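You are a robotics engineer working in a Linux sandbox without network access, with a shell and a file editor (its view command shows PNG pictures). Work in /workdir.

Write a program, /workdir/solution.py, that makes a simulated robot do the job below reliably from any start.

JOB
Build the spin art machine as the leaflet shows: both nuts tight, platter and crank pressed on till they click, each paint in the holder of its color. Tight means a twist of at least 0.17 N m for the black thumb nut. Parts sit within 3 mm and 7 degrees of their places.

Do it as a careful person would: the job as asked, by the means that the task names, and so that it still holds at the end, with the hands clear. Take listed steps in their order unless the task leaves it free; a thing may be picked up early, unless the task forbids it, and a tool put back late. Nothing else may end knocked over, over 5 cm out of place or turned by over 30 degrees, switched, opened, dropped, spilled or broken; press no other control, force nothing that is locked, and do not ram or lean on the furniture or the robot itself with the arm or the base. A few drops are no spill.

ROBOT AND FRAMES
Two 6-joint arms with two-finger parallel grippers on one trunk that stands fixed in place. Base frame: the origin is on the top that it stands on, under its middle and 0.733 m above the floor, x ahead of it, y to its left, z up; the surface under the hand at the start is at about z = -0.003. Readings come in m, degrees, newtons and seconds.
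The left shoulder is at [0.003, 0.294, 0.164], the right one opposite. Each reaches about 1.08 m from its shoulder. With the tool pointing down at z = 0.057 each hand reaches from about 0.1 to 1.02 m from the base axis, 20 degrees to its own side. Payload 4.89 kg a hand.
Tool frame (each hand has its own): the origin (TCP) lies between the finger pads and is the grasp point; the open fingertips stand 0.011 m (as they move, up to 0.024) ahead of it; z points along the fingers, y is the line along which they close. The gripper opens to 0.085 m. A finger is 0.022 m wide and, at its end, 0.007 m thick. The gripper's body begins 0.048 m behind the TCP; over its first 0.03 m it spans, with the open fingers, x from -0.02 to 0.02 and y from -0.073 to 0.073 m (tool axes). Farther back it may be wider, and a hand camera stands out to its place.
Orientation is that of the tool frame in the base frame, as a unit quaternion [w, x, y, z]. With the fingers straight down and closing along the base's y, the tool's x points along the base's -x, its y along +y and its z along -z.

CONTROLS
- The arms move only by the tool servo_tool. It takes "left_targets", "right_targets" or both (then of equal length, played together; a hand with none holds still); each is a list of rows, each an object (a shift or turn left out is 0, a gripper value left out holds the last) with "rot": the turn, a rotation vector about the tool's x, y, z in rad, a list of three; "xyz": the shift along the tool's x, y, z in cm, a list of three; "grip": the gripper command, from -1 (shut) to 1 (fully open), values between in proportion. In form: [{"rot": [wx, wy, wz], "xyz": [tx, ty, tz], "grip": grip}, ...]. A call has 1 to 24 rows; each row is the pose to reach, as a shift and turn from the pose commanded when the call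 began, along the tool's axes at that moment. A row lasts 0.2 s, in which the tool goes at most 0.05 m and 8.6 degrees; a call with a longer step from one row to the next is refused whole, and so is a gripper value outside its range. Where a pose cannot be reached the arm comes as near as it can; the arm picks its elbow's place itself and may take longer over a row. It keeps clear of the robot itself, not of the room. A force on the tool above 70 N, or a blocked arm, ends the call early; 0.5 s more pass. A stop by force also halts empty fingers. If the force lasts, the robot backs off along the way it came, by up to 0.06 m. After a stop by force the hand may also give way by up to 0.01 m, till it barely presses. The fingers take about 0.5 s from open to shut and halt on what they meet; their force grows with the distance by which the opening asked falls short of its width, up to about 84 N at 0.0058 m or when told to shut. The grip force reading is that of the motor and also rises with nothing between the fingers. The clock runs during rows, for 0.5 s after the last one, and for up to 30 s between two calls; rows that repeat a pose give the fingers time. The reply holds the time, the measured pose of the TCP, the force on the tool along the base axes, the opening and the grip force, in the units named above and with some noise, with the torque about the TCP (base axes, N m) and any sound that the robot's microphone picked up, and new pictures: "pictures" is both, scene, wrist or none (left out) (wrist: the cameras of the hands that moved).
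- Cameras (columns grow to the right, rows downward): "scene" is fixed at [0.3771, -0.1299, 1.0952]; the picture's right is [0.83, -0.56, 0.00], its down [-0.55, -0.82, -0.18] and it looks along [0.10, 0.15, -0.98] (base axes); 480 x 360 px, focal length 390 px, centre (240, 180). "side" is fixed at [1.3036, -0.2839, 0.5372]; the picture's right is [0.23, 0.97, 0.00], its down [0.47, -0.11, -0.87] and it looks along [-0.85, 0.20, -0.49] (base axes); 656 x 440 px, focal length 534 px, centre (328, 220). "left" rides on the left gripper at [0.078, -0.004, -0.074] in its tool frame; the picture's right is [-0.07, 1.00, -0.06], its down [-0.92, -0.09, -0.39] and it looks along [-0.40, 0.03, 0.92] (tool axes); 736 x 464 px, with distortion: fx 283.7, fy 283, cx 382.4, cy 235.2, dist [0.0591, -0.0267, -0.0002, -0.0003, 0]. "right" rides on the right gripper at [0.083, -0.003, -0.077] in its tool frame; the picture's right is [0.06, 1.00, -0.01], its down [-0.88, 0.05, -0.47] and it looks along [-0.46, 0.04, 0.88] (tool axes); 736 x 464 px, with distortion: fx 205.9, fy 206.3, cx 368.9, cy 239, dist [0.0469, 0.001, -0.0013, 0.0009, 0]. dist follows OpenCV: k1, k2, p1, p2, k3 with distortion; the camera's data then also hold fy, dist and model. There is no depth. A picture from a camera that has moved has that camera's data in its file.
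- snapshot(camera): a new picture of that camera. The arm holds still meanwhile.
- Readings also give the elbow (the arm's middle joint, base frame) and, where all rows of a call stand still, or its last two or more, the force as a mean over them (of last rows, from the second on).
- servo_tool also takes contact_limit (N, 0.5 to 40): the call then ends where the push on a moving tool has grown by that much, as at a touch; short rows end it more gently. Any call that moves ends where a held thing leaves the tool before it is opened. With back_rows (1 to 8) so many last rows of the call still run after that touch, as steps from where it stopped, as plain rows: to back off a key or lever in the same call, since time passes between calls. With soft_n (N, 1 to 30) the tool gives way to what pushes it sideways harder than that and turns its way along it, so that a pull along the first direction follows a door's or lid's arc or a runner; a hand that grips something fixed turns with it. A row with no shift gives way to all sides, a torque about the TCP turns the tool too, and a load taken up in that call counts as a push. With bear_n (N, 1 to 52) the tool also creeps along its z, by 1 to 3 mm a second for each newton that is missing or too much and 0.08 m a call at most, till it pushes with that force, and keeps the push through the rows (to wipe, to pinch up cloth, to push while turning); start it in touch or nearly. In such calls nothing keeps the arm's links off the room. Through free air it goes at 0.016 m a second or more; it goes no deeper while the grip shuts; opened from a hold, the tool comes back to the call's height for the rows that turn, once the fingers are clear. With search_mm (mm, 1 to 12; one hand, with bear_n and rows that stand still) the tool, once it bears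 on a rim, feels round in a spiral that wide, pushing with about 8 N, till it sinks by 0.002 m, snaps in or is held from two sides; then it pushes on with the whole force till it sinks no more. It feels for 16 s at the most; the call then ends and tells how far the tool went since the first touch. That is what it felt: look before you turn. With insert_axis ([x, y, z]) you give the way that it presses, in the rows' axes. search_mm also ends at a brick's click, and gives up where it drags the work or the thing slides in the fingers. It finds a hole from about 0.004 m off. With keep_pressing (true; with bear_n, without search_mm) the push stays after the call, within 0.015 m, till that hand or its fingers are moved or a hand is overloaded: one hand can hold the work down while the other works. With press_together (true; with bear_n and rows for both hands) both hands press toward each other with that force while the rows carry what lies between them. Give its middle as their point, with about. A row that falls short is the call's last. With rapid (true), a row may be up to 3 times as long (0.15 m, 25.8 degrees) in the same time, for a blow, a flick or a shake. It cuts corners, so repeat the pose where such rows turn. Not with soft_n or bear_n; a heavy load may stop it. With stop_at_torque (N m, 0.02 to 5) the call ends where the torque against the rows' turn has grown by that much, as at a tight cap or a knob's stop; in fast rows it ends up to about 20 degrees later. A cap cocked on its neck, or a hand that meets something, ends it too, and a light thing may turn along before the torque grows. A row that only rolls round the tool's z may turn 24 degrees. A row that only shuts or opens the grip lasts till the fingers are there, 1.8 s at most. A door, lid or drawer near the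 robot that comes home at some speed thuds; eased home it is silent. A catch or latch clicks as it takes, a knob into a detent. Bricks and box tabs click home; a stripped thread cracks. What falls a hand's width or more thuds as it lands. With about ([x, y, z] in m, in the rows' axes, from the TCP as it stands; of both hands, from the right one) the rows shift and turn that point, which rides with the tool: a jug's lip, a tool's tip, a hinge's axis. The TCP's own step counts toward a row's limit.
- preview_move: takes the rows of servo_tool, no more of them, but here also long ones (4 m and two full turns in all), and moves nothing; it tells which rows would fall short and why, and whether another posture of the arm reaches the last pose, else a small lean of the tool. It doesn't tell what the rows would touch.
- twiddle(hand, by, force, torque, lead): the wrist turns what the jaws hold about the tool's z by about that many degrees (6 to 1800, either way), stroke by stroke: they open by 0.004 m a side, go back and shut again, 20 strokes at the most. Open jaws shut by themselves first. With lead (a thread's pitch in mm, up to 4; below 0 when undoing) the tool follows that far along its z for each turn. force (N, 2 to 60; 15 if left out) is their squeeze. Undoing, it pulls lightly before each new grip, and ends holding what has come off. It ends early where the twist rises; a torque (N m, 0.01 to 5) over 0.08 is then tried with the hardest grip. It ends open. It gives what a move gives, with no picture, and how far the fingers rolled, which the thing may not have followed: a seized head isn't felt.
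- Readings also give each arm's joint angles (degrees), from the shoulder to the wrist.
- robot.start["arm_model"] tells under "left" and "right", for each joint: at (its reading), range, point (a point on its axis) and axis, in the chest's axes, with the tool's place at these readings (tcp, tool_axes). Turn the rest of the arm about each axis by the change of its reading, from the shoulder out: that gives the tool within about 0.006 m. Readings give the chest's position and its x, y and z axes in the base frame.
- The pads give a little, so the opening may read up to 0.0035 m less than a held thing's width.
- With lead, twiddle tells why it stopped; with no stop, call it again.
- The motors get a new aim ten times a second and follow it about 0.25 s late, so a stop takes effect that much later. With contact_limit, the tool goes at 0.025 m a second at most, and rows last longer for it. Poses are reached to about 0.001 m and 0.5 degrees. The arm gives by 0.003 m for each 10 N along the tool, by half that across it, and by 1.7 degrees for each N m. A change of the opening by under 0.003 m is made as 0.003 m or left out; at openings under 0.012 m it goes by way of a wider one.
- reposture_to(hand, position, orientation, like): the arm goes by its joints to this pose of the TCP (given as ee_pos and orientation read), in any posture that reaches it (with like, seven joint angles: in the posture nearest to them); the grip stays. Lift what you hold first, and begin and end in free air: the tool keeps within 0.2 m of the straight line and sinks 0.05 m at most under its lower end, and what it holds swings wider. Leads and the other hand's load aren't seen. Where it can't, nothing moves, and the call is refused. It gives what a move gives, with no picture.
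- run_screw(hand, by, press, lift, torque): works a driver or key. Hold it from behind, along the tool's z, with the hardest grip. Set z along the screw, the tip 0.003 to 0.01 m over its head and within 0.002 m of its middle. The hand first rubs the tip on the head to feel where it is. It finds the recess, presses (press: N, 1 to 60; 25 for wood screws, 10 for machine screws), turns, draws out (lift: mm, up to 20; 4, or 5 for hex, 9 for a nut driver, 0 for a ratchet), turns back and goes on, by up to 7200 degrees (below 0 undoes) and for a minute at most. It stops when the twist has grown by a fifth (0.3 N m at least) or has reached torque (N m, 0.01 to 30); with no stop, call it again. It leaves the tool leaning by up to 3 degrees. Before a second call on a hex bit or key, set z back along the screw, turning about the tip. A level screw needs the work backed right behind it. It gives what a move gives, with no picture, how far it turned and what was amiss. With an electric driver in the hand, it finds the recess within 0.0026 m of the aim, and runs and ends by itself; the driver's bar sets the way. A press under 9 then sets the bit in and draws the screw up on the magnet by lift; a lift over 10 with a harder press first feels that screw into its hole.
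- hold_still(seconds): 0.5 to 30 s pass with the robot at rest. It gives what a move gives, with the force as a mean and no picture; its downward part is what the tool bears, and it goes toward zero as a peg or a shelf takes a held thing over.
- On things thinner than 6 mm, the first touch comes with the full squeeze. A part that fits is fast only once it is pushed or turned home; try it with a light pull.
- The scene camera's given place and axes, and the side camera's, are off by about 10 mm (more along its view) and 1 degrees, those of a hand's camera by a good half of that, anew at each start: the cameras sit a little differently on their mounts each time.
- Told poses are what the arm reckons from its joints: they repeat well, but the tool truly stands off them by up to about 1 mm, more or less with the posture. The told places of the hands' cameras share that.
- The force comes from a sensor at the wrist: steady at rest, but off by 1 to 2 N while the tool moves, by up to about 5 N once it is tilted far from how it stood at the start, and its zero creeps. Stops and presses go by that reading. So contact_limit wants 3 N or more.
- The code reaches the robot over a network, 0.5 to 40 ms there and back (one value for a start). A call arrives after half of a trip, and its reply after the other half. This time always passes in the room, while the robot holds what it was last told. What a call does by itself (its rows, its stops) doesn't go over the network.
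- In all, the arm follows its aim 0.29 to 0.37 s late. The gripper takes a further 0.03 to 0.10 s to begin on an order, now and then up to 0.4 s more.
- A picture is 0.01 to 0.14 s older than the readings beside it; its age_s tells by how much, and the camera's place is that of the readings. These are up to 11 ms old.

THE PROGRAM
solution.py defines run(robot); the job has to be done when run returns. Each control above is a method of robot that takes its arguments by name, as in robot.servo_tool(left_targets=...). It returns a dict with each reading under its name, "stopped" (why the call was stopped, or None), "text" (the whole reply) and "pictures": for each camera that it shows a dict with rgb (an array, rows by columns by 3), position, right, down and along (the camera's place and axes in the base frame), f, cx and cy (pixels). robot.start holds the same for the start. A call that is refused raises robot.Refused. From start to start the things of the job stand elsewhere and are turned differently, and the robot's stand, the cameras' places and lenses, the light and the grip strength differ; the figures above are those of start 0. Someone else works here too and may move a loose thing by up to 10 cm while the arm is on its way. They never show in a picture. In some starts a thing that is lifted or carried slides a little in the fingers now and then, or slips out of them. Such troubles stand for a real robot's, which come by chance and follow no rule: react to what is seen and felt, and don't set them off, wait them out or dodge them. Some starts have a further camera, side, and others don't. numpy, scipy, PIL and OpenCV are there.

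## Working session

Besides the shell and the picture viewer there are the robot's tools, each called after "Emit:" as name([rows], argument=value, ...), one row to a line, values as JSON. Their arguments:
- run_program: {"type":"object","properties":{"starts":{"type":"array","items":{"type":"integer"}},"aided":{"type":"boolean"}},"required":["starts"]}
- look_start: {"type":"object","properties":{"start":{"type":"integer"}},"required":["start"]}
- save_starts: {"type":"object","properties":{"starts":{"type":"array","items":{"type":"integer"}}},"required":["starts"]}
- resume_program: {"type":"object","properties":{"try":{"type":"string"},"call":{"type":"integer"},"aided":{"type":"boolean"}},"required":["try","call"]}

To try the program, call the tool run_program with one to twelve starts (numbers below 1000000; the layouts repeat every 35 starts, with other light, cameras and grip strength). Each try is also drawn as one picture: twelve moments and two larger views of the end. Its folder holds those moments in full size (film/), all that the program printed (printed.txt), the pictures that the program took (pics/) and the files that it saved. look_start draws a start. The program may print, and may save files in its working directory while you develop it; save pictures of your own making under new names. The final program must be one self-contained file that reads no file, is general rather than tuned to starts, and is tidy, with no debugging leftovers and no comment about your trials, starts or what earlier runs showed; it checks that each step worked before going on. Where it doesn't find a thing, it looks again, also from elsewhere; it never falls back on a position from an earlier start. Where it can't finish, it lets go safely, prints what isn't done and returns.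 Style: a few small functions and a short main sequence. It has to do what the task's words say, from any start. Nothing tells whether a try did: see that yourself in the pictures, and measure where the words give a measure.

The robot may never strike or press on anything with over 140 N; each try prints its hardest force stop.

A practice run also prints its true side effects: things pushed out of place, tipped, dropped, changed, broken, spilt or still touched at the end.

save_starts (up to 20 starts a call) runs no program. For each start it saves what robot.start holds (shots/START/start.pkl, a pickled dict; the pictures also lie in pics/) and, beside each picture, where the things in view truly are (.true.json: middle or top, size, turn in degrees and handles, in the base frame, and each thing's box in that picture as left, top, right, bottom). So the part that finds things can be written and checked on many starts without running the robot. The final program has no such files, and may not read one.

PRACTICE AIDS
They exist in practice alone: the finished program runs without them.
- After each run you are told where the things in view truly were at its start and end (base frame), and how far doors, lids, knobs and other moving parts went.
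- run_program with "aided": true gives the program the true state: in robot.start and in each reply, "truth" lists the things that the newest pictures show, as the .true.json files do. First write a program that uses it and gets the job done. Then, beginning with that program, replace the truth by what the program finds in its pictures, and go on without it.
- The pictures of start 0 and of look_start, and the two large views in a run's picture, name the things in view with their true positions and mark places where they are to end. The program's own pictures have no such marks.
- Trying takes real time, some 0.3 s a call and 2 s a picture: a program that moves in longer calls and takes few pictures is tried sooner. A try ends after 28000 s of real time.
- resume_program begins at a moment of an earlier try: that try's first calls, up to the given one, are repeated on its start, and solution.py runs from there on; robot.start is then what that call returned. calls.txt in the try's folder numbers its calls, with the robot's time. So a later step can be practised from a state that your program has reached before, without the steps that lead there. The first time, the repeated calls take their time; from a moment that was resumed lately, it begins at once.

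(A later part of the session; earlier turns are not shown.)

```bash
cd /workdir/dev; cat src/e_bench.py
```

```text
# ---------------------------------------------------------------- the bench

CALIBRATING = (0.02, 0.02, 0.01, 0.002, 0.002, 0.1, 0.04, 0.008, 0.008, 0.012, 0.015, 0.015, 0.015)
LEANS = [-Z] + [-(turn(Z, way) @ turn(Y, by))[:3, 2] for by in (14, 27, 40) for way in range(0, 360, 30)]
ALL_ROUND = -135, -45, 45, 135
SURE, LIKELY = 0.5, 0.36


def coolness(view):
    return np.log((view.image[..., 2] + 8) / (view.image[..., 0] + 8))


def paleness(view):
    return np.log(view.image[..., 1] + 8) - coolness(view) / 2


def levelled(body):
    return body.at(pose(body.position) @ turn(Z, heading(body.frame[:3, 0])))


def prop_of(leaflet):
    return Body("leaflet", LEAFLET_PROP, leaflet.frame @ inverse(LEAFLET_LEAN), margin=0.01)


def fit_base(base, far, near, slack):
    """Fits the plate's outline, then tells its ends apart by what stands on it."""
    plate = replace(base, shape=BASE[:1])
    for views in far or near, far + near:
        plate = fit(plate, views, (12, 10, 8, 6, 4, 3), slack)
    ways = [replace(plate, shape=BASE[1:], frame=turned_about(plate.frame, turn(Z, by), plate.middle))
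            for by in (0, 180)]
    base = replace(max(ways, key=lambda way: support(way, near)), shape=BASE)
    return levelled(fit(base, far + near, (6, 5, 4, 3, 2, 2), slack))


class Bench:
    """The arms and all that is known of the workplace. Fitted parts are kept in the base's frame."""

    def __init__(self, robot):
        self.arms = [Arm(robot, side) for side in ("left", "right")]
        self.base = Body("base", BASE, shift(z=0.022), 0.96 * MM, 0.0015)
        self.board = Body("work board", BOARD, shift(z=0.008), margin=0.0015)
        self.leaflet = self.leaflet_home = Body("leaflet", LEAFLET, LEAFLET_LEAN, margin=0.01)
        self.loose, self.fitted, self.false_leads, self.tried_holds = {}, {}, [], []
        self.seats = {name: part.seat for name, part in PARTS.items()}
        self.random = np.random.default_rng(0)

    def machine(self):
        return [self.base] + [body.at(self.base.frame @ body.frame) for body in self.fitted.values()]

    def things(self):
        return [*self.machine(), self.leaflet, *self.loose.values()]

    def ground(self):
        return [self.board, replace(self.board, name="table", shape=TABLE)]

    def obstacles(self, arm):
        room = [*self.ground(), prop_of(self.leaflet), Body("trunk", TRUNK, margin=0.02)]
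        return room + self.things() + [other.envelope(other.rest) for other in self.arms if other is not arm]

    def park(self, arm):
        if norm(arm.tool[:3, 3] - arm.rest[:3, 3]) > 0.02:
            arm.travel(arm.rest, self.obstacles(arm))

    def go(self, arm, goal, gap=None):
        for other in self.arms:
            if other is not arm:
                self.park(other)
        arm.travel(goal, self.obstacles(arm), gap)

    def inspect(self, point, distance, arms=None, rolls=(-110, 0, 110), pointing=-Z):
        """Pictures of a point from all round, by whichever free arm gets there best."""
        obstacles = {arm: self.obstacles(arm) for arm in arms or self.arms}
        choices = [(10 * norm(point[:2] - arm.hub[:2]) + 10 * norm(lean - pointing) + 100 * more,
                    (arm, point - (distance + more) * lean, lean))
                   for arm in obstacles for lean in LEANS for more in (0, 0.04, 0.09, 0.16)]
        c, (arm, place, lean) = cheapest(choices, lambda choice: max(
            choice[0].crowding(choice[0].rolled(*choice[1:], roll), obstacles[choice[0]], WIDE, 0.01)
            for roll in np.linspace(rolls[0], rolls[-1], 5)))
        log('inspect', point.round(3), arm.side, 'cost %.0f dist %.2f' % (c, norm(place - point)), lean.round(2))  #D
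        rolls, views = sorted(rolls, reverse=bool(arm.roll(arm.tool) > 0)), []
        first = np.clip(arm.roll(arm.tool), min(rolls), max(rolls))
        self.go(arm, arm.rolled(place, lean, first), None if arm.load else WIDE)
        for roll in rolls:
            arm.spin(roll)
            views.append(arm.look())
        return views

    def look_from_above(self):
        """First pictures, from above anything that may stand on the table."""
        views = []
        for arm in sorted(self.arms, key=lambda a: -a.sign * a.tool[1, 3]):
            arm.move(shift(z=0.42 - arm.tool[2, 3]) @ arm.tool, WIDE)
            arm.move(arm.rolled(np.array([0.36, -arm.sign * 0.18, 0.42]) + self.random.normal(0, 0.005, 3), -Z, 0))
        for arm, roll in itertools.product(self.arms, ALL_ROUND):
            arm.spin(roll + self.random.uniform(-15, 15))
            views.append(arm.look())
        return views

    def find_leaflet(self, views):
        behind = -self.base.frame[:3, 1] * np.sign(self.base.frame[:3, 1] @ self.base.position)
        sheet = scan(views, coolness, self.leaflet.at(shift(z=self.base.position[2] - 0.027) @ LEAFLET_LEAN),
                     self.base.position + 0.27 * behind, heading(behind) - 90 + np.arange(-30, 31, 2))
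        self.leaflet = fit(sheet, views, (12, 10, 8, 6, 4, 3), LEVEL, prop_of(sheet).frame)
        log('leaflet', prop_of(self.leaflet).position.round(3), heading(self.leaflet.frame[:3, 0]).round(), '%.2f' % support(self.leaflet, views))  #D
        self.choose_rests()

    def refind_leaflet(self):
        self.find_leaflet(self.inspect(prop_of(self.leaflet).point(y=-200), 0.36, None, ALL_ROUND))

    def choose_rests(self):
        """Each arm rests high and to its own side, but with its shoulder well clear of the leaflet."""
        for arm in self.arms:
            obstacles = self.obstacles(arm) + [replace(self.leaflet, margin=0.035)]
            rests = [(-out / 5, arm.rolled(arm.hub + apply(turn(Z, -arm.sign * out), (0.27, arm.sign * 0.134, 0.39)),
                                           -Z, 0)) for out in range(-25, 26, 5)]
            arm.rest = cheapest(rests, lambda rest: arm.crowding(rest, obstacles))[1]

    def calibrate(self, arm, far):
        """Finds the camera's true mount, and the base's pose and size, from shifted and tilted views of the base."""
        out = unit((self.base.position - arm.hub) * (1, 1, 0))
        near = [view for x in (-80, 80) for view in self.inspect(self.base.point(x, -20), 0.17, [arm])]
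        for way in -75, 75:
            near += self.inspect(self.base.point(y=-20), 0.16, [arm], (-55, 55), apply(turn(Z, way), 0.5 * out) - Z)
        base = fit_base(self.base, [view for view in far if view.arm is arm], near, CALIBRATING)
        log('calibrated', arm.side, (arm.mount * 1e3).round(), base.point(y=-20).round(4), '%.4f' % (base.scale * 1e3), '%.2f' % support(base, near))  #D
        if support(base, near) < LIKELY:
            arm.mount = np.zeros(6)
            raise Trouble(f"the {arm.side} camera does not make out the base")
        self.base = base
        return near

    def find_board(self, views):
        level = shift(z=self.base.point(z=-PLATE)[2])
        mat = scan(views, coolness, replace(self.board, shape=MAT, frame=level), self.base.position, range(0, 180, 2))
        views = [view.without(self.things()) for view in views]
        mat = fit(mat, views, (8, 6, 4, 2), (0.02, 0.02, 0, 0, 0, 0.1))
        self.board = replace(mat, shape=BOARD)
        points = mat.to_world(self.random.uniform(-1, 1, (400, 3)) * (400, 150, 0))
        for arm in self.arms:
            arm.grey = np.median(np.concatenate([sample(view.image, view.project(points))[view.shows(points)]
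                                                 for view in views if view.arm is arm]), 0)

    def match_holders(self, views):
        """Gives each paint the holder of its colour."""
        for name in (name for name in PARTS if "paint" in name):
            tints = [PARTS[name].colour(view) * view.clear for view in views]
            rims = {x: self.base.to_world(at_height(14 * circle(np.arange(12)) + (x, HOLDER_Y), 14)) for x in HOLDER_X}
            shown = {x: sum(sample(tint, view.project(rim)).sum() for view, tint in zip(views, tints))
                     for x, rim in rims.items()}
            log('holder', name, {x: round(v) for x, v in shown.items()})  #D
            self.seats[name] = max(shown, key=shown.get), HOLDER_Y, 0

    def look_over_ends(self, middle):
        ends = sorted((middle + along * self.base.frame[:3, 0] for along in (-0.3, 0.3)), key=lambda end: end[1])
        return [view for arm, end in zip(self.arms[::-1], ends) for view in self.inspect(end, 0.3, [arm], ALL_ROUND)]

    def get_to_know(self):
        """Finds the base, the leaflet, the board and the parts, and calibrates both cameras."""
        views = self.look_from_above()
        self.base = scan(views, paleness, self.base.at(shift(z=self.base.position[2])), 0.5 * X, range(0, 180, 2))
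        self.find_leaflet(views)
        views += [view for arm in self.arms for view in self.calibrate(arm, views)]
        views += self.look_over_ends(self.base.point(y=-20) + 0.04 * unit(self.base.position))
        for view in views:
            view.mask_hand()
        self.find_leaflet(views)
        self.leaflet_home = self.leaflet
        self.find_board(views)
        self.match_holders(views)
        log('board', self.board.position.round(4), heading(self.board.frame[:3, 0]).round(1), 'leaflet', (self.leaflet.frame @ inverse(LEAFLET_LEAN))[:2, 3].round(3), heading(self.leaflet.frame[:3, 0]).round())  #D
        self.take_stock(views)

    def take_stock(self, views):
        """Notes where each loose part lies; each nut is named for the post that it is nearer to."""
        self.loose = {}
        for name in PARTS:
            if name not in self.fitted:
                self.seek(name, views, self.board.position, 0.6, 0)
        nuts = [name for name in self.loose if "nut" in name]
        for name, nut in zip(nuts, sorted((self.loose[n] for n in nuts), key=lambda n: self.base.to_model(n.middle)[0])):
            self.loose[name] = replace(nut, name=name)

    def relief(self):
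        """For each cell of the ground, the height at which a part would lie there."""
        heights = np.full(GROUND.shape[:2], self.board.position[2])
        for body in self.machine():
            flat = body.to_model(at_height(GROUND, 0))[..., :2]
            for piece in (piece for piece in body.shape if piece.r + piece.hx - piece.bore > 30):
                over = piece.distance(at_height(flat, piece.z1)) < 2
                heights[over] = np.maximum(heights[over], body.point(z=piece.z1)[2])
        return heights

    def seek(self, name, views, near, radius, effort):
        """Looks for a part in the pictures and notes the best find. Tells how sure it is."""
        part, best = PARTS[name], (0.0, None)
        body = Body(name, part.shape, scale=self.base.scale)
        allowed = (norm(GROUND - near[:2], axis=-1) < radius) & (self.board.distance(at_height(GROUND, 0)) < 0.2)
        for lead in [spot for whose, spot in self.false_leads if whose == name and not effort]:
            allowed &= norm(GROUND - lead[:2], axis=-1) > 0.02
        covers = [self.leaflet] + [other for other in self.loose.values() if other.name != name]
        covers += [other for other in self.machine()[1:] if PARTS[other.name].colour == part.colour]
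        covers += [replace(self.base, shape=HOLDERS)] * (part.colour in (RED, YELLOW, BLUE, BLACK))
        views = [view.without(covers) for view in views]
        size = min(0.09, np.ptp(body.points(), axis=0).mean())
        for spot in patches(views, map(part.colour, views), self.relief() + 0.01, size, allowed)[:4 if effort else 7]:
            seeing = sorted(views, key=lambda view: norm((view.eye - spot) * (1, 1, 0.5)) - view.shows([spot])[0])[:3]
            best = top([best, self.recognise(body, spot, seeing, effort)])[0]
            log('  seek', name, spot[:2].round(3), '%.2f' % best[0], best[1] and (best[1].middle.round(4), round(tilt(best[1].frame))))  #D
            if best[0] > SURE:
                break
        if best[0] > (LIKELY if effort else 0.15):
            self.loose[name] = best[1]
        return best[0]

    def recognise(self, body, spot, views, effort):
        colour, level = PARTS[body.name].colour, self.board.position[2]
        if body.shape is BRIDGE:
            body = fit(scan(views, colour, body.at(shift(z=level)), spot, range(0, 180, 3), 0), views,
                       (10, 8, 6, 4, 3, 2))
            body = fit(levelled(body), views, (2, 2), LEVEL) if tilt(body.frame) < 2 else body
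            return rating(body, views, [colour(view) for view in views]), body
        heights = np.arange(0, 0.08, 0.005) if self.base.distance(spot) < 0.005 else np.array([-0.012, -0.006, 0])
        return Finder(body, colour, spot, level + heights, views, self.ground() + self.machine()).best(effort)

    def locate(self, name):
        """Looks closely where the part was last seen, and over the whole table if it is not there."""
        for attempt in range(6):
            if name not in self.loose:
                middle = self.board.point(*self.random.uniform(-50, 50, 2))
                self.take_stock(self.inspect(middle, 0.3, None, ALL_ROUND) + self.look_over_ends(middle))
            if name not in self.loose:
                self.false_leads = []
                continue
            last = self.loose[name]
            spot = np.r_[last.middle[:2], max(last.points()[:, 2].min(), self.board.position[2])]
            views = self.inspect(spot, 0.085 + 0.5 * np.ptp(last.points(), axis=0).max() + 0.01 * attempt)
            del self.loose[name]
            self.seek(name, views, spot, 0.15, 1 + attempt // 3)
            if name not in self.loose:
                self.false_leads.append((name, spot))
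            elif norm(self.loose[name].middle[:2] - spot[:2]) < 0.03:
                return self.loose[name]
        raise Trouble(f"the {name} is not to be found")

    def seat(self, name):
        return self.base.frame @ pose(np.multiply(self.seats[name], self.base.scale))

    def confirm(self, name, arm=None):
        """Looks whether a part sits on its seat, and notes it as fitted or as loose."""
        body = self.loose.pop(name, None) or self.fitted.pop(name).at(self.seat(name))
        views = self.inspect(body.middle, 0.11 + 0.4 * np.ptp(body.points(), axis=0).max(), arm and [arm], (-70, 70))
        yaw = heading((inverse(self.base.frame) @ body.frame)[:3, 0])
        self.loose[name] = body
        if not self.track_base([view.without([body]) for view in views]):
            self.refind_base(views[0].arm)
        ideal = body.at(shift(z=PARTS[name].stands_off * MM) @ self.seat(name) @ turn(Z, yaw))
        body = fit(ideal, views, slack=(0.01, 0.01, 0.01, 0, 0, 0.2))
        off = (body.position - ideal.position) / MM
        sureness = presence(body, views, PARTS[name].colour)
        log('  confirm %.2f' % sureness, off.round(1), view=views[0], bodies=[body, self.base])  #D
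        if sureness < 0.25 or norm(off[:2]) > 2.5 or off[2] > 3:
            raise Trouble(f"the {name} is not on its seat")
        self.fitted[name] = self.loose.pop(name).at(inverse(self.base.frame) @ ideal.frame)

    def track_base(self, views):
        """Follows the base, which slides easily, in close pictures. Tells whether it was made out."""
        arm = views[0].arm
        views = [view.without(self.machine()[1:] + ([arm.held] if arm.load else [])) for view in views]
        base = fit(self.base, views, (8, 5, 3, 2, 2), LEVEL)
        log('  base moved', ((base.position - self.base.position) / MM).round(1), '%.2f deg sup %.2f' % (angle_between(base.frame, self.base.frame), support(base, views)), view=views[0], bodies=[base])  #D
        if support(base, views) > LIKELY:
            self.base = base
        return self.base is base

    def refind_base(self, arm):
        views = self.inspect(self.base.point(y=-20), 0.28, [arm], ALL_ROUND)
        base = scan(views, paleness, self.base.at(shift(z=self.base.position[2])), self.base.position, range(0, 180, 2))
        base = fit_base(base, [], views, LEVEL)
        log('  base refound', ((base.position - self.base.position) / MM).round(1), '%.1f deg sup %.2f' % (angle_between(base.frame, self.base.frame), support(replace(base, shape=BASE[:1]), views)), view=views[0], bodies=[base])  #D
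        if support(replace(base, shape=BASE[:1]), views) < LIKELY:
            raise Trouble("the base is not to be made out")
        self.base = base

    def hover(self, arm, aim, gap=None):
        """Goes to the pose that aim() gives over the base, and follows the base in a picture from there."""
        self.go(arm, aim(), gap)
        view = arm.look()
        if not self.track_base([view]):
            self.refind_base(arm)
            self.go(arm, aim(), gap)
        return view
```

```bash
cd /workdir/dev; cat src/f_job.py
```

```text
# ---------------------------------------------------------------- taking and setting down

APPROACH, PLAY, TOUCH, STEEPEST = 0.04, 0.01, 6, 62
IN_HAND = (0.002, 0.002, 0.004, 0.05, 0.15, 0.05)


def can_fit(part, grip, pitch):
    return grip is part.grips[0] and abs(pitch) <= 45


def plan_seat(bench, arm, load, gap):
    """The price of the best turn at which this arm can put a part that it holds so on its seat, and that turn."""
    obstacles = [body for body in bench.obstacles(arm) if body.name != load.name]
    tools = {yaw: bench.seat(load.name) @ turn(Z, yaw) @ inverse(load.frame) for yaw in PARTS[load.name].turns}
    middle = bench.base.point(y=-40)
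    return cheapest([(abs(arm.roll(tool)) / 400 - 4 * (middle - tool[:3, 3]) @ tool[:3, 0] + 1, yaw)
                     for yaw, tool in tools.items()],
                    lambda yaw: 3 * sum(arm.crowding(shift(z=z) @ tools[yaw], obstacles, gap) for z in (0, 0.06)))


def plan_grasp(bench, body, leaflet_price=0.8):
    """The best way to take a part: the arm, the tool's pose, the grip and the pitch."""
    part, seat_prices, choices = PARTS[body.name], {}, []
    obstacles = {arm: [replace(b, margin=0) if b is body else b for b in bench.obstacles(arm) if b.name != "leaflet"]
                 for arm in bench.arms}
    for grip in part.grips:
        for tool, pitch, price in grip.holds(body):
            price += tilt(tool @ DOWN) / 50 + abs(pitch) / 25 + 8 * abs(tool[2, 1]) + bench.random.uniform(0, 0.3)
            price += 6 * (not can_fit(part, grip, pitch)) + 12 * (not -40 < pitch < 63)
            choices += [(price + 10 * norm(tool[:2, 3] - arm.hub[:2]), (arm, tool, grip, pitch))
                        for arm in bench.arms if tilt(tool @ DOWN) < STEEPEST + 1]

    def surcharge(choice):
        arm, tool, grip, pitch = choice
        gap, load = grip.width * body.scale + PLAY, body.at(inverse(tool) @ body.frame)
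        price = np.interp(arm.crowding(tool, obstacles[arm], gap), (0, 1.5, 1000), (0, 4.5, 8000))
        if price > 100:
            return 3 * price
        price += 8 * sum(norm((tried - tool) * (1, 1, 1, 20)) < 0.3 for tried in bench.tried_holds)
        if can_fit(part, grip, pitch):
            key = arm, pitch, len(part.turns) == 1 and load.frame[0, 0] > 0
            if key not in seat_prices:
                seat_prices[key] = min(7, plan_seat(bench, arm, load, gap)[0])
            price += seat_prices[key]
        before = tool @ shift(z=-APPROACH)
        price += leaflet_price * max(arm.crowding(at, [bench.leaflet], gap) for at in (tool, before))
        return price + 3 * arm.crowding(before, obstacles[arm], gap)

    c, choice = cheapest(choices, surcharge)
    log('grasp', body.name, 'at', body.position.round(4), 'tilt %.0f' % tilt(body.frame), choice[0].side, 'cost %.1f' % c, 'pitch', choice[3], 'tooltilt %.0f' % tilt(choice[1] @ DOWN), 'gripz', choice[2].z, 'crowd %.1f' % choice[0].crowding(choice[1], obstacles[choice[0]], choice[2].width * body.scale + PLAY), 'leaf %.0f' % choice[0].crowding(choice[1], [bench.leaflet]))  #D
    return choice


def slide_leaflet(bench, goal):
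    """Takes the leaflet by a side edge and slides it over the table to the goal."""
    edge = [shift(-side * 0.195, y, -0.001) @ turn(X, 90) @ turn(Y, side * pitch) @ turn(Z, flip) @ shift(z=-tip_reach(0))
            for side in (-1, 1) for y in (0.07, 0.13, 0.2, 0.28) for pitch in range(0, 91, 10) for flip in (0, 180)]
    room = {arm: [body for body in bench.obstacles(arm) if body.name != "leaflet"] for arm in bench.arms}
    choices = [(bench.random.random() + 40 * hold[1, 3] + tilt(bench.leaflet.frame @ hold @ DOWN) / 20, (arm, hold))
               for arm in bench.arms for hold in edge]
    price, (arm, hold) = cheapest(choices, lambda choice: max(
        choice[0].crowding(sheet.frame @ choice[1] @ shift(z=z), [sheet, prop_of(sheet), *room[choice[0]]], 0.05)
        for sheet in (bench.leaflet, goal) for z in (0, -APPROACH)))
    log('slide leaflet', arm.side, 'cost %.1f' % price, hold[:2, 2:].round(2).ravel(), 'by', (goal.middle - bench.leaflet.middle).round(3), round(angle_between(goal.frame, bench.leaflet.frame)))  #D
    if price > 25:
        raise Trouble("the leaflet is out of reach")
    bench.go(arm, bench.leaflet.frame @ hold @ shift(z=-APPROACH), 0.05)
    if arm.move(bench.leaflet.frame @ hold, step=0.004, contact_limit=TOUCH):
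        raise Trouble("the fingers met something on their way to the leaflet")
    arm.set_gap(0)
    log('  gap %.1f' % (arm.gap / MM), arm.read('wrist_force'), view=arm.look(), bodies=[bench.leaflet])  #D
    if arm.grips:
        arm.move(goal.frame @ hold, step=0.003, contact_limit=15)
        bench.leaflet = goal.at(arm.tool @ inverse(hold))
    log('  gap %.1f' % (arm.gap / MM), arm.read('wrist_force'), arm.reply['stopped'])  #D
    release(arm, 0.05)
    bench.refind_leaflet()


def restore_leaflet(bench):
    def astray():
        return norm(bench.leaflet.middle - bench.leaflet_home.middle) > 0.025

    bench.refind_leaflet()
    if astray():
        slide_leaflet(bench, bench.leaflet_home)
    if astray():
        raise Trouble("the leaflet is not back in its place")


def make_room(bench, body, tight_grasp):
    """Slides the leaflet, which stands in the upper arm's way to a part, as little as will do."""
    home, grasps = bench.leaflet_home, ((0, plan_grasp(bench, body, 0)), (3, tight_grasp))
    solids = [bench.board, *bench.loose.values(), Body("trunk", TRUNK)]
    solids += [Body("arm's foot", ARM_FOOT, pose(arm.hub * (1, 1, 0))) for arm in bench.arms]
    choices = [(extra + 100 * np.hypot(x, y) + abs(yaw) / 5,
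                (grasp, home.at(shift(x, y) @ turned_about(home.frame, turn(Z, yaw), home.middle))))
               for x, y in itertools.product(np.linspace(-0.08, 0.08, 17), repeat=2) for yaw in (0, -6, 6)
               for extra, grasp in grasps]

    def surcharge(choice):
        (taker, tool, _, _), stand = choice[0], [choice[1], prop_of(choice[1])]
        price = sum(max(0, 0.006 - solid.distance(b.points()).min()) for solid in solids for b in stand) / MM
        if price > 3:
            return 1000
        price += taker.crowding(tool, stand) + sum(arm.crowding(arm.rest, stand) for arm in bench.arms)
        posts = [bench.base.point(x, 0, 60) for x in (-POST_X, POST_X)]
        return price + sum(min(arm.crowding(arm.rolled(post, -Z, 0), stand) for arm in bench.arms) for post in posts)

    c, (_, goal) = cheapest(choices, surcharge)
    log('make room cost %.1f' % c)  #D
    slide_leaflet(bench, goal)


def pick(bench, name):
    """Takes a loose part. Gives the arm, and whether the part can go to its seat as it is held."""
    part, body = PARTS[name], bench.locate(name)
    grasp = arm, tool, grip, pitch = plan_grasp(bench, body)
    if arm.crowding(tool, [bench.leaflet]) > bench.leaflet.margin / MM:
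        make_room(bench, body, grasp)
        body = bench.locate(name)
        arm, tool, grip, pitch = plan_grasp(bench, body)
    if arm.crowding(tool, [bench.leaflet]) > 30:
        raise Trouble(f"the {name} is out of reach")
    width = grip.width * body.scale
    bench.go(arm, tool @ shift(z=-APPROACH), width + PLAY)
    view = arm.look()
    seen = fit(body, [view], (3, 2, 2), (0.001, 0.001), pose())
    log('  before grasp %.2f' % presence(seen, [view], part.colour), ((seen.position - body.position) / MM).round(1), view=view, bodies=[body])  #D
    if presence(seen, [view], part.colour) < 0.25 or norm(seen.position - body.position) > 0.002:
        raise Trouble(f"the {name} has moved")
    bench.tried_holds.append(tool)
    arm.move(tool, step=0.004, contact_limit=TOUCH)
    short = (inverse(arm.tool) @ tool)[2, 3]
    log('  short by %.1f' % (short / MM), arm.reply['stopped'])  #D
    if short > 0.003:
        raise Trouble(f"the fingers met something on their way to the {name}")
    arm.set_gap(width - 0.0025 if part.soft else 0)
    log('  gap %.1f of %.1f' % (arm.gap / MM, width / MM), arm.read('gripper_force'), arm.read('wrist_force'))  #D
    if not (arm.grips and abs(arm.gap - width) < 0.0025):
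        raise Trouble(f"the fingers missed the {name}")
    arm.load = bench.loose.pop(name).at(shift(z=short) @ inverse(tool) @ body.frame)
    arm.move(shift(z=0.03) @ tool, step=0.01)
    return arm, can_fit(part, grip, pitch) and plan_seat(bench, arm, arm.load, width + PLAY)[0] < 7


def check_load(view):
    """Makes sure that the held part is still there, and has at most sunk a little between the pads."""
    arm, tool = view.arm, view.hand.frame
    held, colour = arm.load.at(tool @ arm.load.frame), PARTS[arm.load.name].colour
    sunk = [held.at(shift(z=-drop) @ held.frame) for drop in (0, 0.002, 0.004)]
    kept = max(presence(fit(body, [view], (3, 2, 2), np.divide(IN_HAND, 8), tool), [view], colour) for body in sunk)
    log('  load %.2f' % kept, 'gap %.1f' % (arm.gap / MM), arm.read('gripper_force'), view=view, bodies=[held])  #D
    if not arm.grips:
        raise Trouble(f"the {held.name} is no longer in the fingers")
    if kept > SURE:
        return
    slides = [held.at(shift(z=-drop) @ tool @ turned_about(arm.load.frame, turn(Y, pitch), 0.015 * Z))
              for drop in (0, 0.004, 0.008, -0.004) for pitch in (0, -8, 8)]
    slides = [fit(body, [view], slack=IN_HAND, about=tool) for body in slides]
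    sureness, slid = top([(presence(body, [view], colour), body) for body in slides])[0]
    aside = norm(np.cross(slid.position - held.position, unit(view.eye - held.position)))
    tipped = tilt(inverse(held.frame) @ slid.frame)
    log('  slid? %.2f' % sureness, ((slid.position - held.position) @ tool[:3, :3] / MM).round(1), 'aside %.1f tip %.1f' % (aside / MM, tipped))  #D
    if sureness > kept + 0.2 and (aside > 0.003 or tipped > 6):
        arm.load = slid.at(inverse(tool) @ slid.frame)
        raise Trouble(f"the {held.name} has slid in the fingers")


def release(arm, by=PLAY):
    """Opens the fingers a little and draws them back."""
    arm.load = None
    arm.set_gap(arm.gap + by)
    with suppress(Trouble):
        arm.move(arm.tool @ shift(z=-APPROACH), step=0.01)


def ways_to_rest(load):
    """Priced turns in which a held part can be let go: near enough upright to settle so, or lying on its side."""
    def price_lying(rest):
        tool = rest @ inverse(load.frame)
        return np.ptp(load.at(rest).bounds[:, 2]) / MM + 100 * abs(tool[2, 1]) + tilt(tool @ DOWN) / 20

    ways = [(30, min((turn(X, 90) @ turn(Z, spin) for spin in range(0, 360, 3)), key=price_lying))]
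    lean, upright = max(0, tilt(inverse(load.frame) @ DOWN) - STEEPEST), load.at(pose())
    if lean < 0.7 * heading((upright.middle[2], load.shape[0].r * load.scale)):
        ways.append((0, turn(unit(np.cross(Z, load.frame[2, :3])), lean)))
    return ways


def set_down(bench, arm):
    """Puts the held part on a free spot of the board from which it is easily taken again."""
    load, things, obstacles, choices = arm.load, bench.things(), bench.obstacles(arm), []
    spots = bench.board.to_world(at_height(bench.random.uniform(-1, 1, (600, 2)) * (370, 115), 0))
    room = np.min([body.distance(spots) for body in things], 0).clip(0, 0.12)
    prices = 10 * norm(spots - bench.base.position, axis=1) - 100 * room
    for price, rest in ways_to_rest(load):
        rest = pose(-np.r_[load.at(rest).middle[:2], load.at(rest).bounds[0, 2]]) @ rest
        choices += [(prices[i] + price, pose(spots[i]) @ turn(Z, yaw) @ rest)
                    for i in np.argsort(prices)[:60:3] for yaw in range(0, 360, 20)]

    def surcharge(frame):
        tool, points = frame @ inverse(load.frame), load.at(frame).points()
        again = arm.rolled(load.at(frame).middle + 0.03 * Z, -unit(Z + frame[:3, 2]), 0)
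        price = sum(max(0, 0.03 - body.distance(points).min()) for body in things)
        price += bench.board.distance(at_height(points[:, :2], bench.board.position[2])).max()
        return price / MM + 3 * arm.crowding(tool, obstacles, arm.gap + PLAY) + min(20, arm.crowding(again, obstacles))

    c, frame = cheapest(choices, surcharge)
    tool = frame @ inverse(load.frame)
    log('set down', load.name, frame[:3, 3].round(3), 'cost %.1f tilt %.0f tooltilt %.0f' % (c, tilt(frame), tilt(tool @ DOWN)))  #D
    bench.go(arm, shift(z=0.025) @ tool)
    arm.move(shift(z=-0.001) @ tool, step=0.002, contact_limit=4)
    log('  at %.1f' % ((arm.tool[2, 3] - tool[2, 3]) / MM), arm.read('wrist_force'))  #D
    bench.loose[load.name] = load.at(frame)
    release(arm)


# ---------------------------------------------------------------- building

def insert(bench, arm):
    """Lowers the held part onto its seat; feels for the hole, or turns the teeth into mesh, where it is held up."""
    name, part = arm.load.name, PARTS[arm.load.name]
    free = part.entry - part.seat[2]
    home = min(part.stands_off + 6, free - 1.5)

    def over(height):
        return shift(z=height * MM) @ bench.seat(name) @ turn(Z, yaw) @ inverse(arm.load.frame)

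    def height():
        return (arm.held.position[2] - bench.seat(name)[2, 3]) / bench.base.scale

    yaw = plan_seat(bench, arm, arm.load, arm.gap + PLAY)[1]
    check_load(bench.hover(arm, lambda: over(free + 22)))
    arm.move(over(free + 8), step=0.01)
    view = arm.look()
    check_load(view)
    bench.track_base([view])
    arm.move(over(free + 6), step=0.01)
    for attempt in range(5):
        rest = (part.stands_off - 1.5 - height()) * bench.base.scale
        arm.move(shift(z=rest) @ arm.tool, step=0.002, contact_limit=TOUCH)
        log('  lowered to %.1f' % height(), arm.read('wrist_force'), 'off', ((arm.held.position - bench.seat(name)[:3, 3]) / MM)[:2].round(1))  #D
        if height() < home:
            return
        down = (-arm.tool[2, :3]).tolist()
        if "gear" in name and height() < 14:
            turns = (1 + attempt / 2) * np.r_[0:9:1.5, 9:-9:-1.5, -9:1:3]
            arm.follow([turned_about(arm.tool, turn(Z, by), arm.held.position) for by in turns], bear_n=4,
                       insert_axis=down)
        else:
            arm.send([{}] * 2, bear_n=10, search_mm=3, insert_axis=down)
        log('  felt to %.1f' % height(), arm.reply['stopped'], 'off', ((arm.held.position - bench.seat(name)[:3, 3]) / MM)[:2].round(1))  #D
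    raise Trouble(f"the {name} does not go down on its seat")


def place(bench, name):
    """Brings a part to its seat, by way of the board as often as it takes to hold it right."""
    for _ in range(5):
        arm, ready = pick(bench, name)
        if ready:
            for either in bench.arms:
                either.clicks = 0
            insert(bench, arm)
            bench.loose[name] = arm.held
            release(arm)
            return bench.confirm(name, arm)
        set_down(bench, arm)
    raise Trouble(f"the {name} cannot be held right")


def reach_over(bench, point, gap, rolls):
    """Brings the arm that suits best over a point, fingers down, with room at the first of the rolls that has it."""
    position = point + tip_reach(gap) * Z
    choices = [(10 * norm(point[:2] - arm.hub[:2]), (arm, span)) for arm in bench.arms for span in rolls]
    c, (arm, span) = cheapest(choices, lambda choice: max(choice[0].crowding(
        choice[0].rolled(position, -Z, roll), bench.obstacles(choice[0]), gap) for roll in choice[1]))
    log('reach over', arm.side, 'cost %.1f' % c, span)  #D
    local = bench.base.to_model(position)
    bench.hover(arm, lambda: arm.rolled(bench.base.to_world(local) + 0.03 * Z, -Z, span[0]), gap)
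    return arm, arm.rolled(bench.base.to_world(local), -Z, span[0])


def touch(bench, arm, tool):
    """Feels for a top with the shut fingers, near this pose. Gives its height in the base's model."""
    arm.move(shift(z=0.008) @ tool, 0, step=0.01)
    arm.move(shift(z=-0.01) @ tool, step=0.001, contact_limit=4)
    return bench.base.to_model(apply(arm.tool, tip_reach(0) * Z))[2]


def press_home(bench, name):
    """Presses on the part's hub, harder and harder, till it clicks."""
    top_z = PARTS[name].seat[2] + max(piece.z1 for piece in PARTS[name].shape if not piece.x)
    arm, tool = reach_over(bench, bench.base.point(*PARTS[name].seat[:2], top_z + 1), 0,
                           [(roll,) for roll in (0, 45, -45, 90, -90)])
    before = touch(bench, arm, tool)
    log('  top at %.2f' % (before - top_z), arm.read('wrist_force'), 'clicks', [a.clicks for a in bench.arms])  #D
    for force in 20, 35, 45, 52, 52:
        arm.send([{}] * 8, bear_n=force)
        log('  pressed', force, arm.read('wrist_force'), arm.reply.get('heard'))  #D
        clicked = any(either.clicks for either in bench.arms)
        if clicked:
            break
    after = touch(bench, arm, tool)
    log('  top at %.2f' % (after - top_z), arm.read('wrist_force'))  #D
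    arm.move(shift(z=0.04) @ tool, step=0.02)
    if not clicked and before - after < 0.8:
        raise Trouble(f"the {name} has not clicked")


def hold_base(bench, worker, x):
    """The other hand presses on the bridge, away from the post at x, so that the base cannot turn."""
    arm = next(other for other in bench.arms if other is not worker)
    obstacles = bench.obstacles(arm)[:-1] + [worker.envelope(worker.tool)]
    choices = [(10 * norm(lean + Z) - 5 * share, arm.rolled(bench.base.point(-share * x, 0, BRIDGE_TOP + 8)
                                                            - tip_reach(0) * lean, lean, roll))
               for share in (0.66, 0.18) for lean in LEANS for roll in range(-150, 151, 30)]
    c, tool = cheapest(choices, lambda choice: arm.crowding(choice, obstacles, 0))
    log('hold', arm.side, 'cost %.1f tilt %.0f' % (c, tilt(tool @ DOWN)))  #D
    arm.travel(shift(z=0.005) @ tool, obstacles, 0)
    if not arm.move(shift(z=-0.015) @ tool, step=0.002, contact_limit=TOUCH):
        raise Trouble("the holding hand finds no bridge")
    arm.send([{}] * 5, bear_n=12, keep_pressing=True, insert_axis=(-tool[2, :3]).tolist())
    log('  holds with', arm.read('wrist_force'))  #D
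    return arm, obstacles


def tighten(bench, name):
    """Runs a nut down its post till it takes the twist, while the other hand holds the machine."""
    x, _, seat_z = PARTS[name].seat
    arm, tool = reach_over(bench, bench.base.point(x, 0, seat_z + NUT[0].z1 + 6), 0, [(-75, 0, 75, 140, -140)])
    rise = touch(bench, arm, tool) - seat_z - NUT[0].z1
    log('  nut stands off %.2f' % rise)  #D
    arm.move(shift(z=0.012) @ tool, step=0.01)
    arm.set_gap(0.034)
    grip = shift(z=(rise - NUT[0].z1 - 1) * bench.base.scale + tip_reach(0.024) - tip_reach(0)) @ tool
    if rise < -3 or arm.move(grip, step=0.003, contact_limit=TOUCH):
        raise Trouble(f"the {name} is not on its post")
    holder, obstacles = hold_base(bench, arm, x)
    for _ in range(6):
        arm.reply = arm.robot.twiddle(hand=arm.side, by=1800, force=20, torque=0.25, lead=1)
        log('  twiddle', arm.reply.get('fingers rolled'), arm.reply.get('strokes'), arm.reply['stopped'], 'sunk %.1f' % ((grip[2, 3] - arm.tool[2, 3]) / MM), arm.reply.get('heard'), arm.reply[holder.side + '_wrist_force'])  #D
        if arm.reply["stopped"]:
            break
    tight = "torque asked" in str(arm.reply["stopped"])
    arm.move(shift(z=0.012) @ tool, step=0.01)
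    holder.move(holder.tool @ shift(z=-APPROACH), step=0.02)
    holder.travel(holder.rest, obstacles)
    arm.set_gap(0)
    rise = touch(bench, arm, tool) - seat_z - NUT[0].z1
    log('  nut stands off %.2f' % rise)  #D
    arm.move(shift(z=0.03) @ tool, step=0.02)
    if not tight or abs(rise) > 2:
        raise Trouble(f"the {name} is not tight")


def back_off(bench):
    """After a mishap: sets down what is held, and frees and lifts the fingers."""
    for arm in sorted(bench.arms, key=lambda a: bool(a.load)):
        if arm.load and arm.grips:
            with suppress(Trouble):
                arm.move(shift(z=0.05) @ arm.tool, step=0.005)
        elif arm.load or arm.tool[2, 3] < bench.base.position[2] + 0.12:
            if arm.load:
                fall = arm.held.bounds[0, 2] - bench.board.position[2]
                bench.loose[arm.load.name] = arm.held.at(shift(z=-fall) @ arm.held.frame)
            release(arm)
        if arm.stops_near(arm.tool) > 2:
            arm.unfold()
        if arm.load:
            set_down(bench, arm)


def persist(bench, step, *arguments):
    """Tries a step till it works."""
    for attempt in range(10):
        try:
            if attempt:
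                back_off(bench)
            return step(bench, *arguments)
        except (Trouble, bench.arms[0].robot.Refused) as trouble:
            print(f"Trying again: {trouble}")
            log('TROUBLE', trouble)  #D
    raise Trouble("too many mishaps")


def assemble(bench, name, finish):
    if name in bench.fitted:
        bench.confirm(name)
    else:
        place(bench, name)
    if finish:
        finish(bench, name)


STEPS = {"purple gear": None, "green gear": None, "orange gear": None, "bridge": None,
         "first nut": tighten, "second nut": tighten, "splash guard": None, "crank": press_home, "platter": press_home,
         "red paint": None, "yellow paint": None, "blue paint": None}


def run(robot):
    bench, left_to_do = Bench(robot), list(STEPS)
    hook(robot, bench, left_to_do)  #D
    try:
        if not bench.loose:  #D
            persist(bench, Bench.get_to_know)  #U
        while left_to_do:
            log('=====', left_to_do[0], save=(bench, left_to_do))  #D
            persist(bench, assemble, left_to_do[0], STEPS[left_to_do[0]])
            left_to_do.pop(0)
        if bench.leaflet is not bench.leaflet_home:
            persist(bench, restore_leaflet)
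    except Trouble:
        with suppress(Trouble):
            persist(bench, back_off)
    for arm in bench.arms:
        with suppress(Trouble):
            persist(bench, Bench.park, arm)
    print(f"Not done: {', '.join(left_to_do)}." if left_to_do else "The spin art machine is built.")
```

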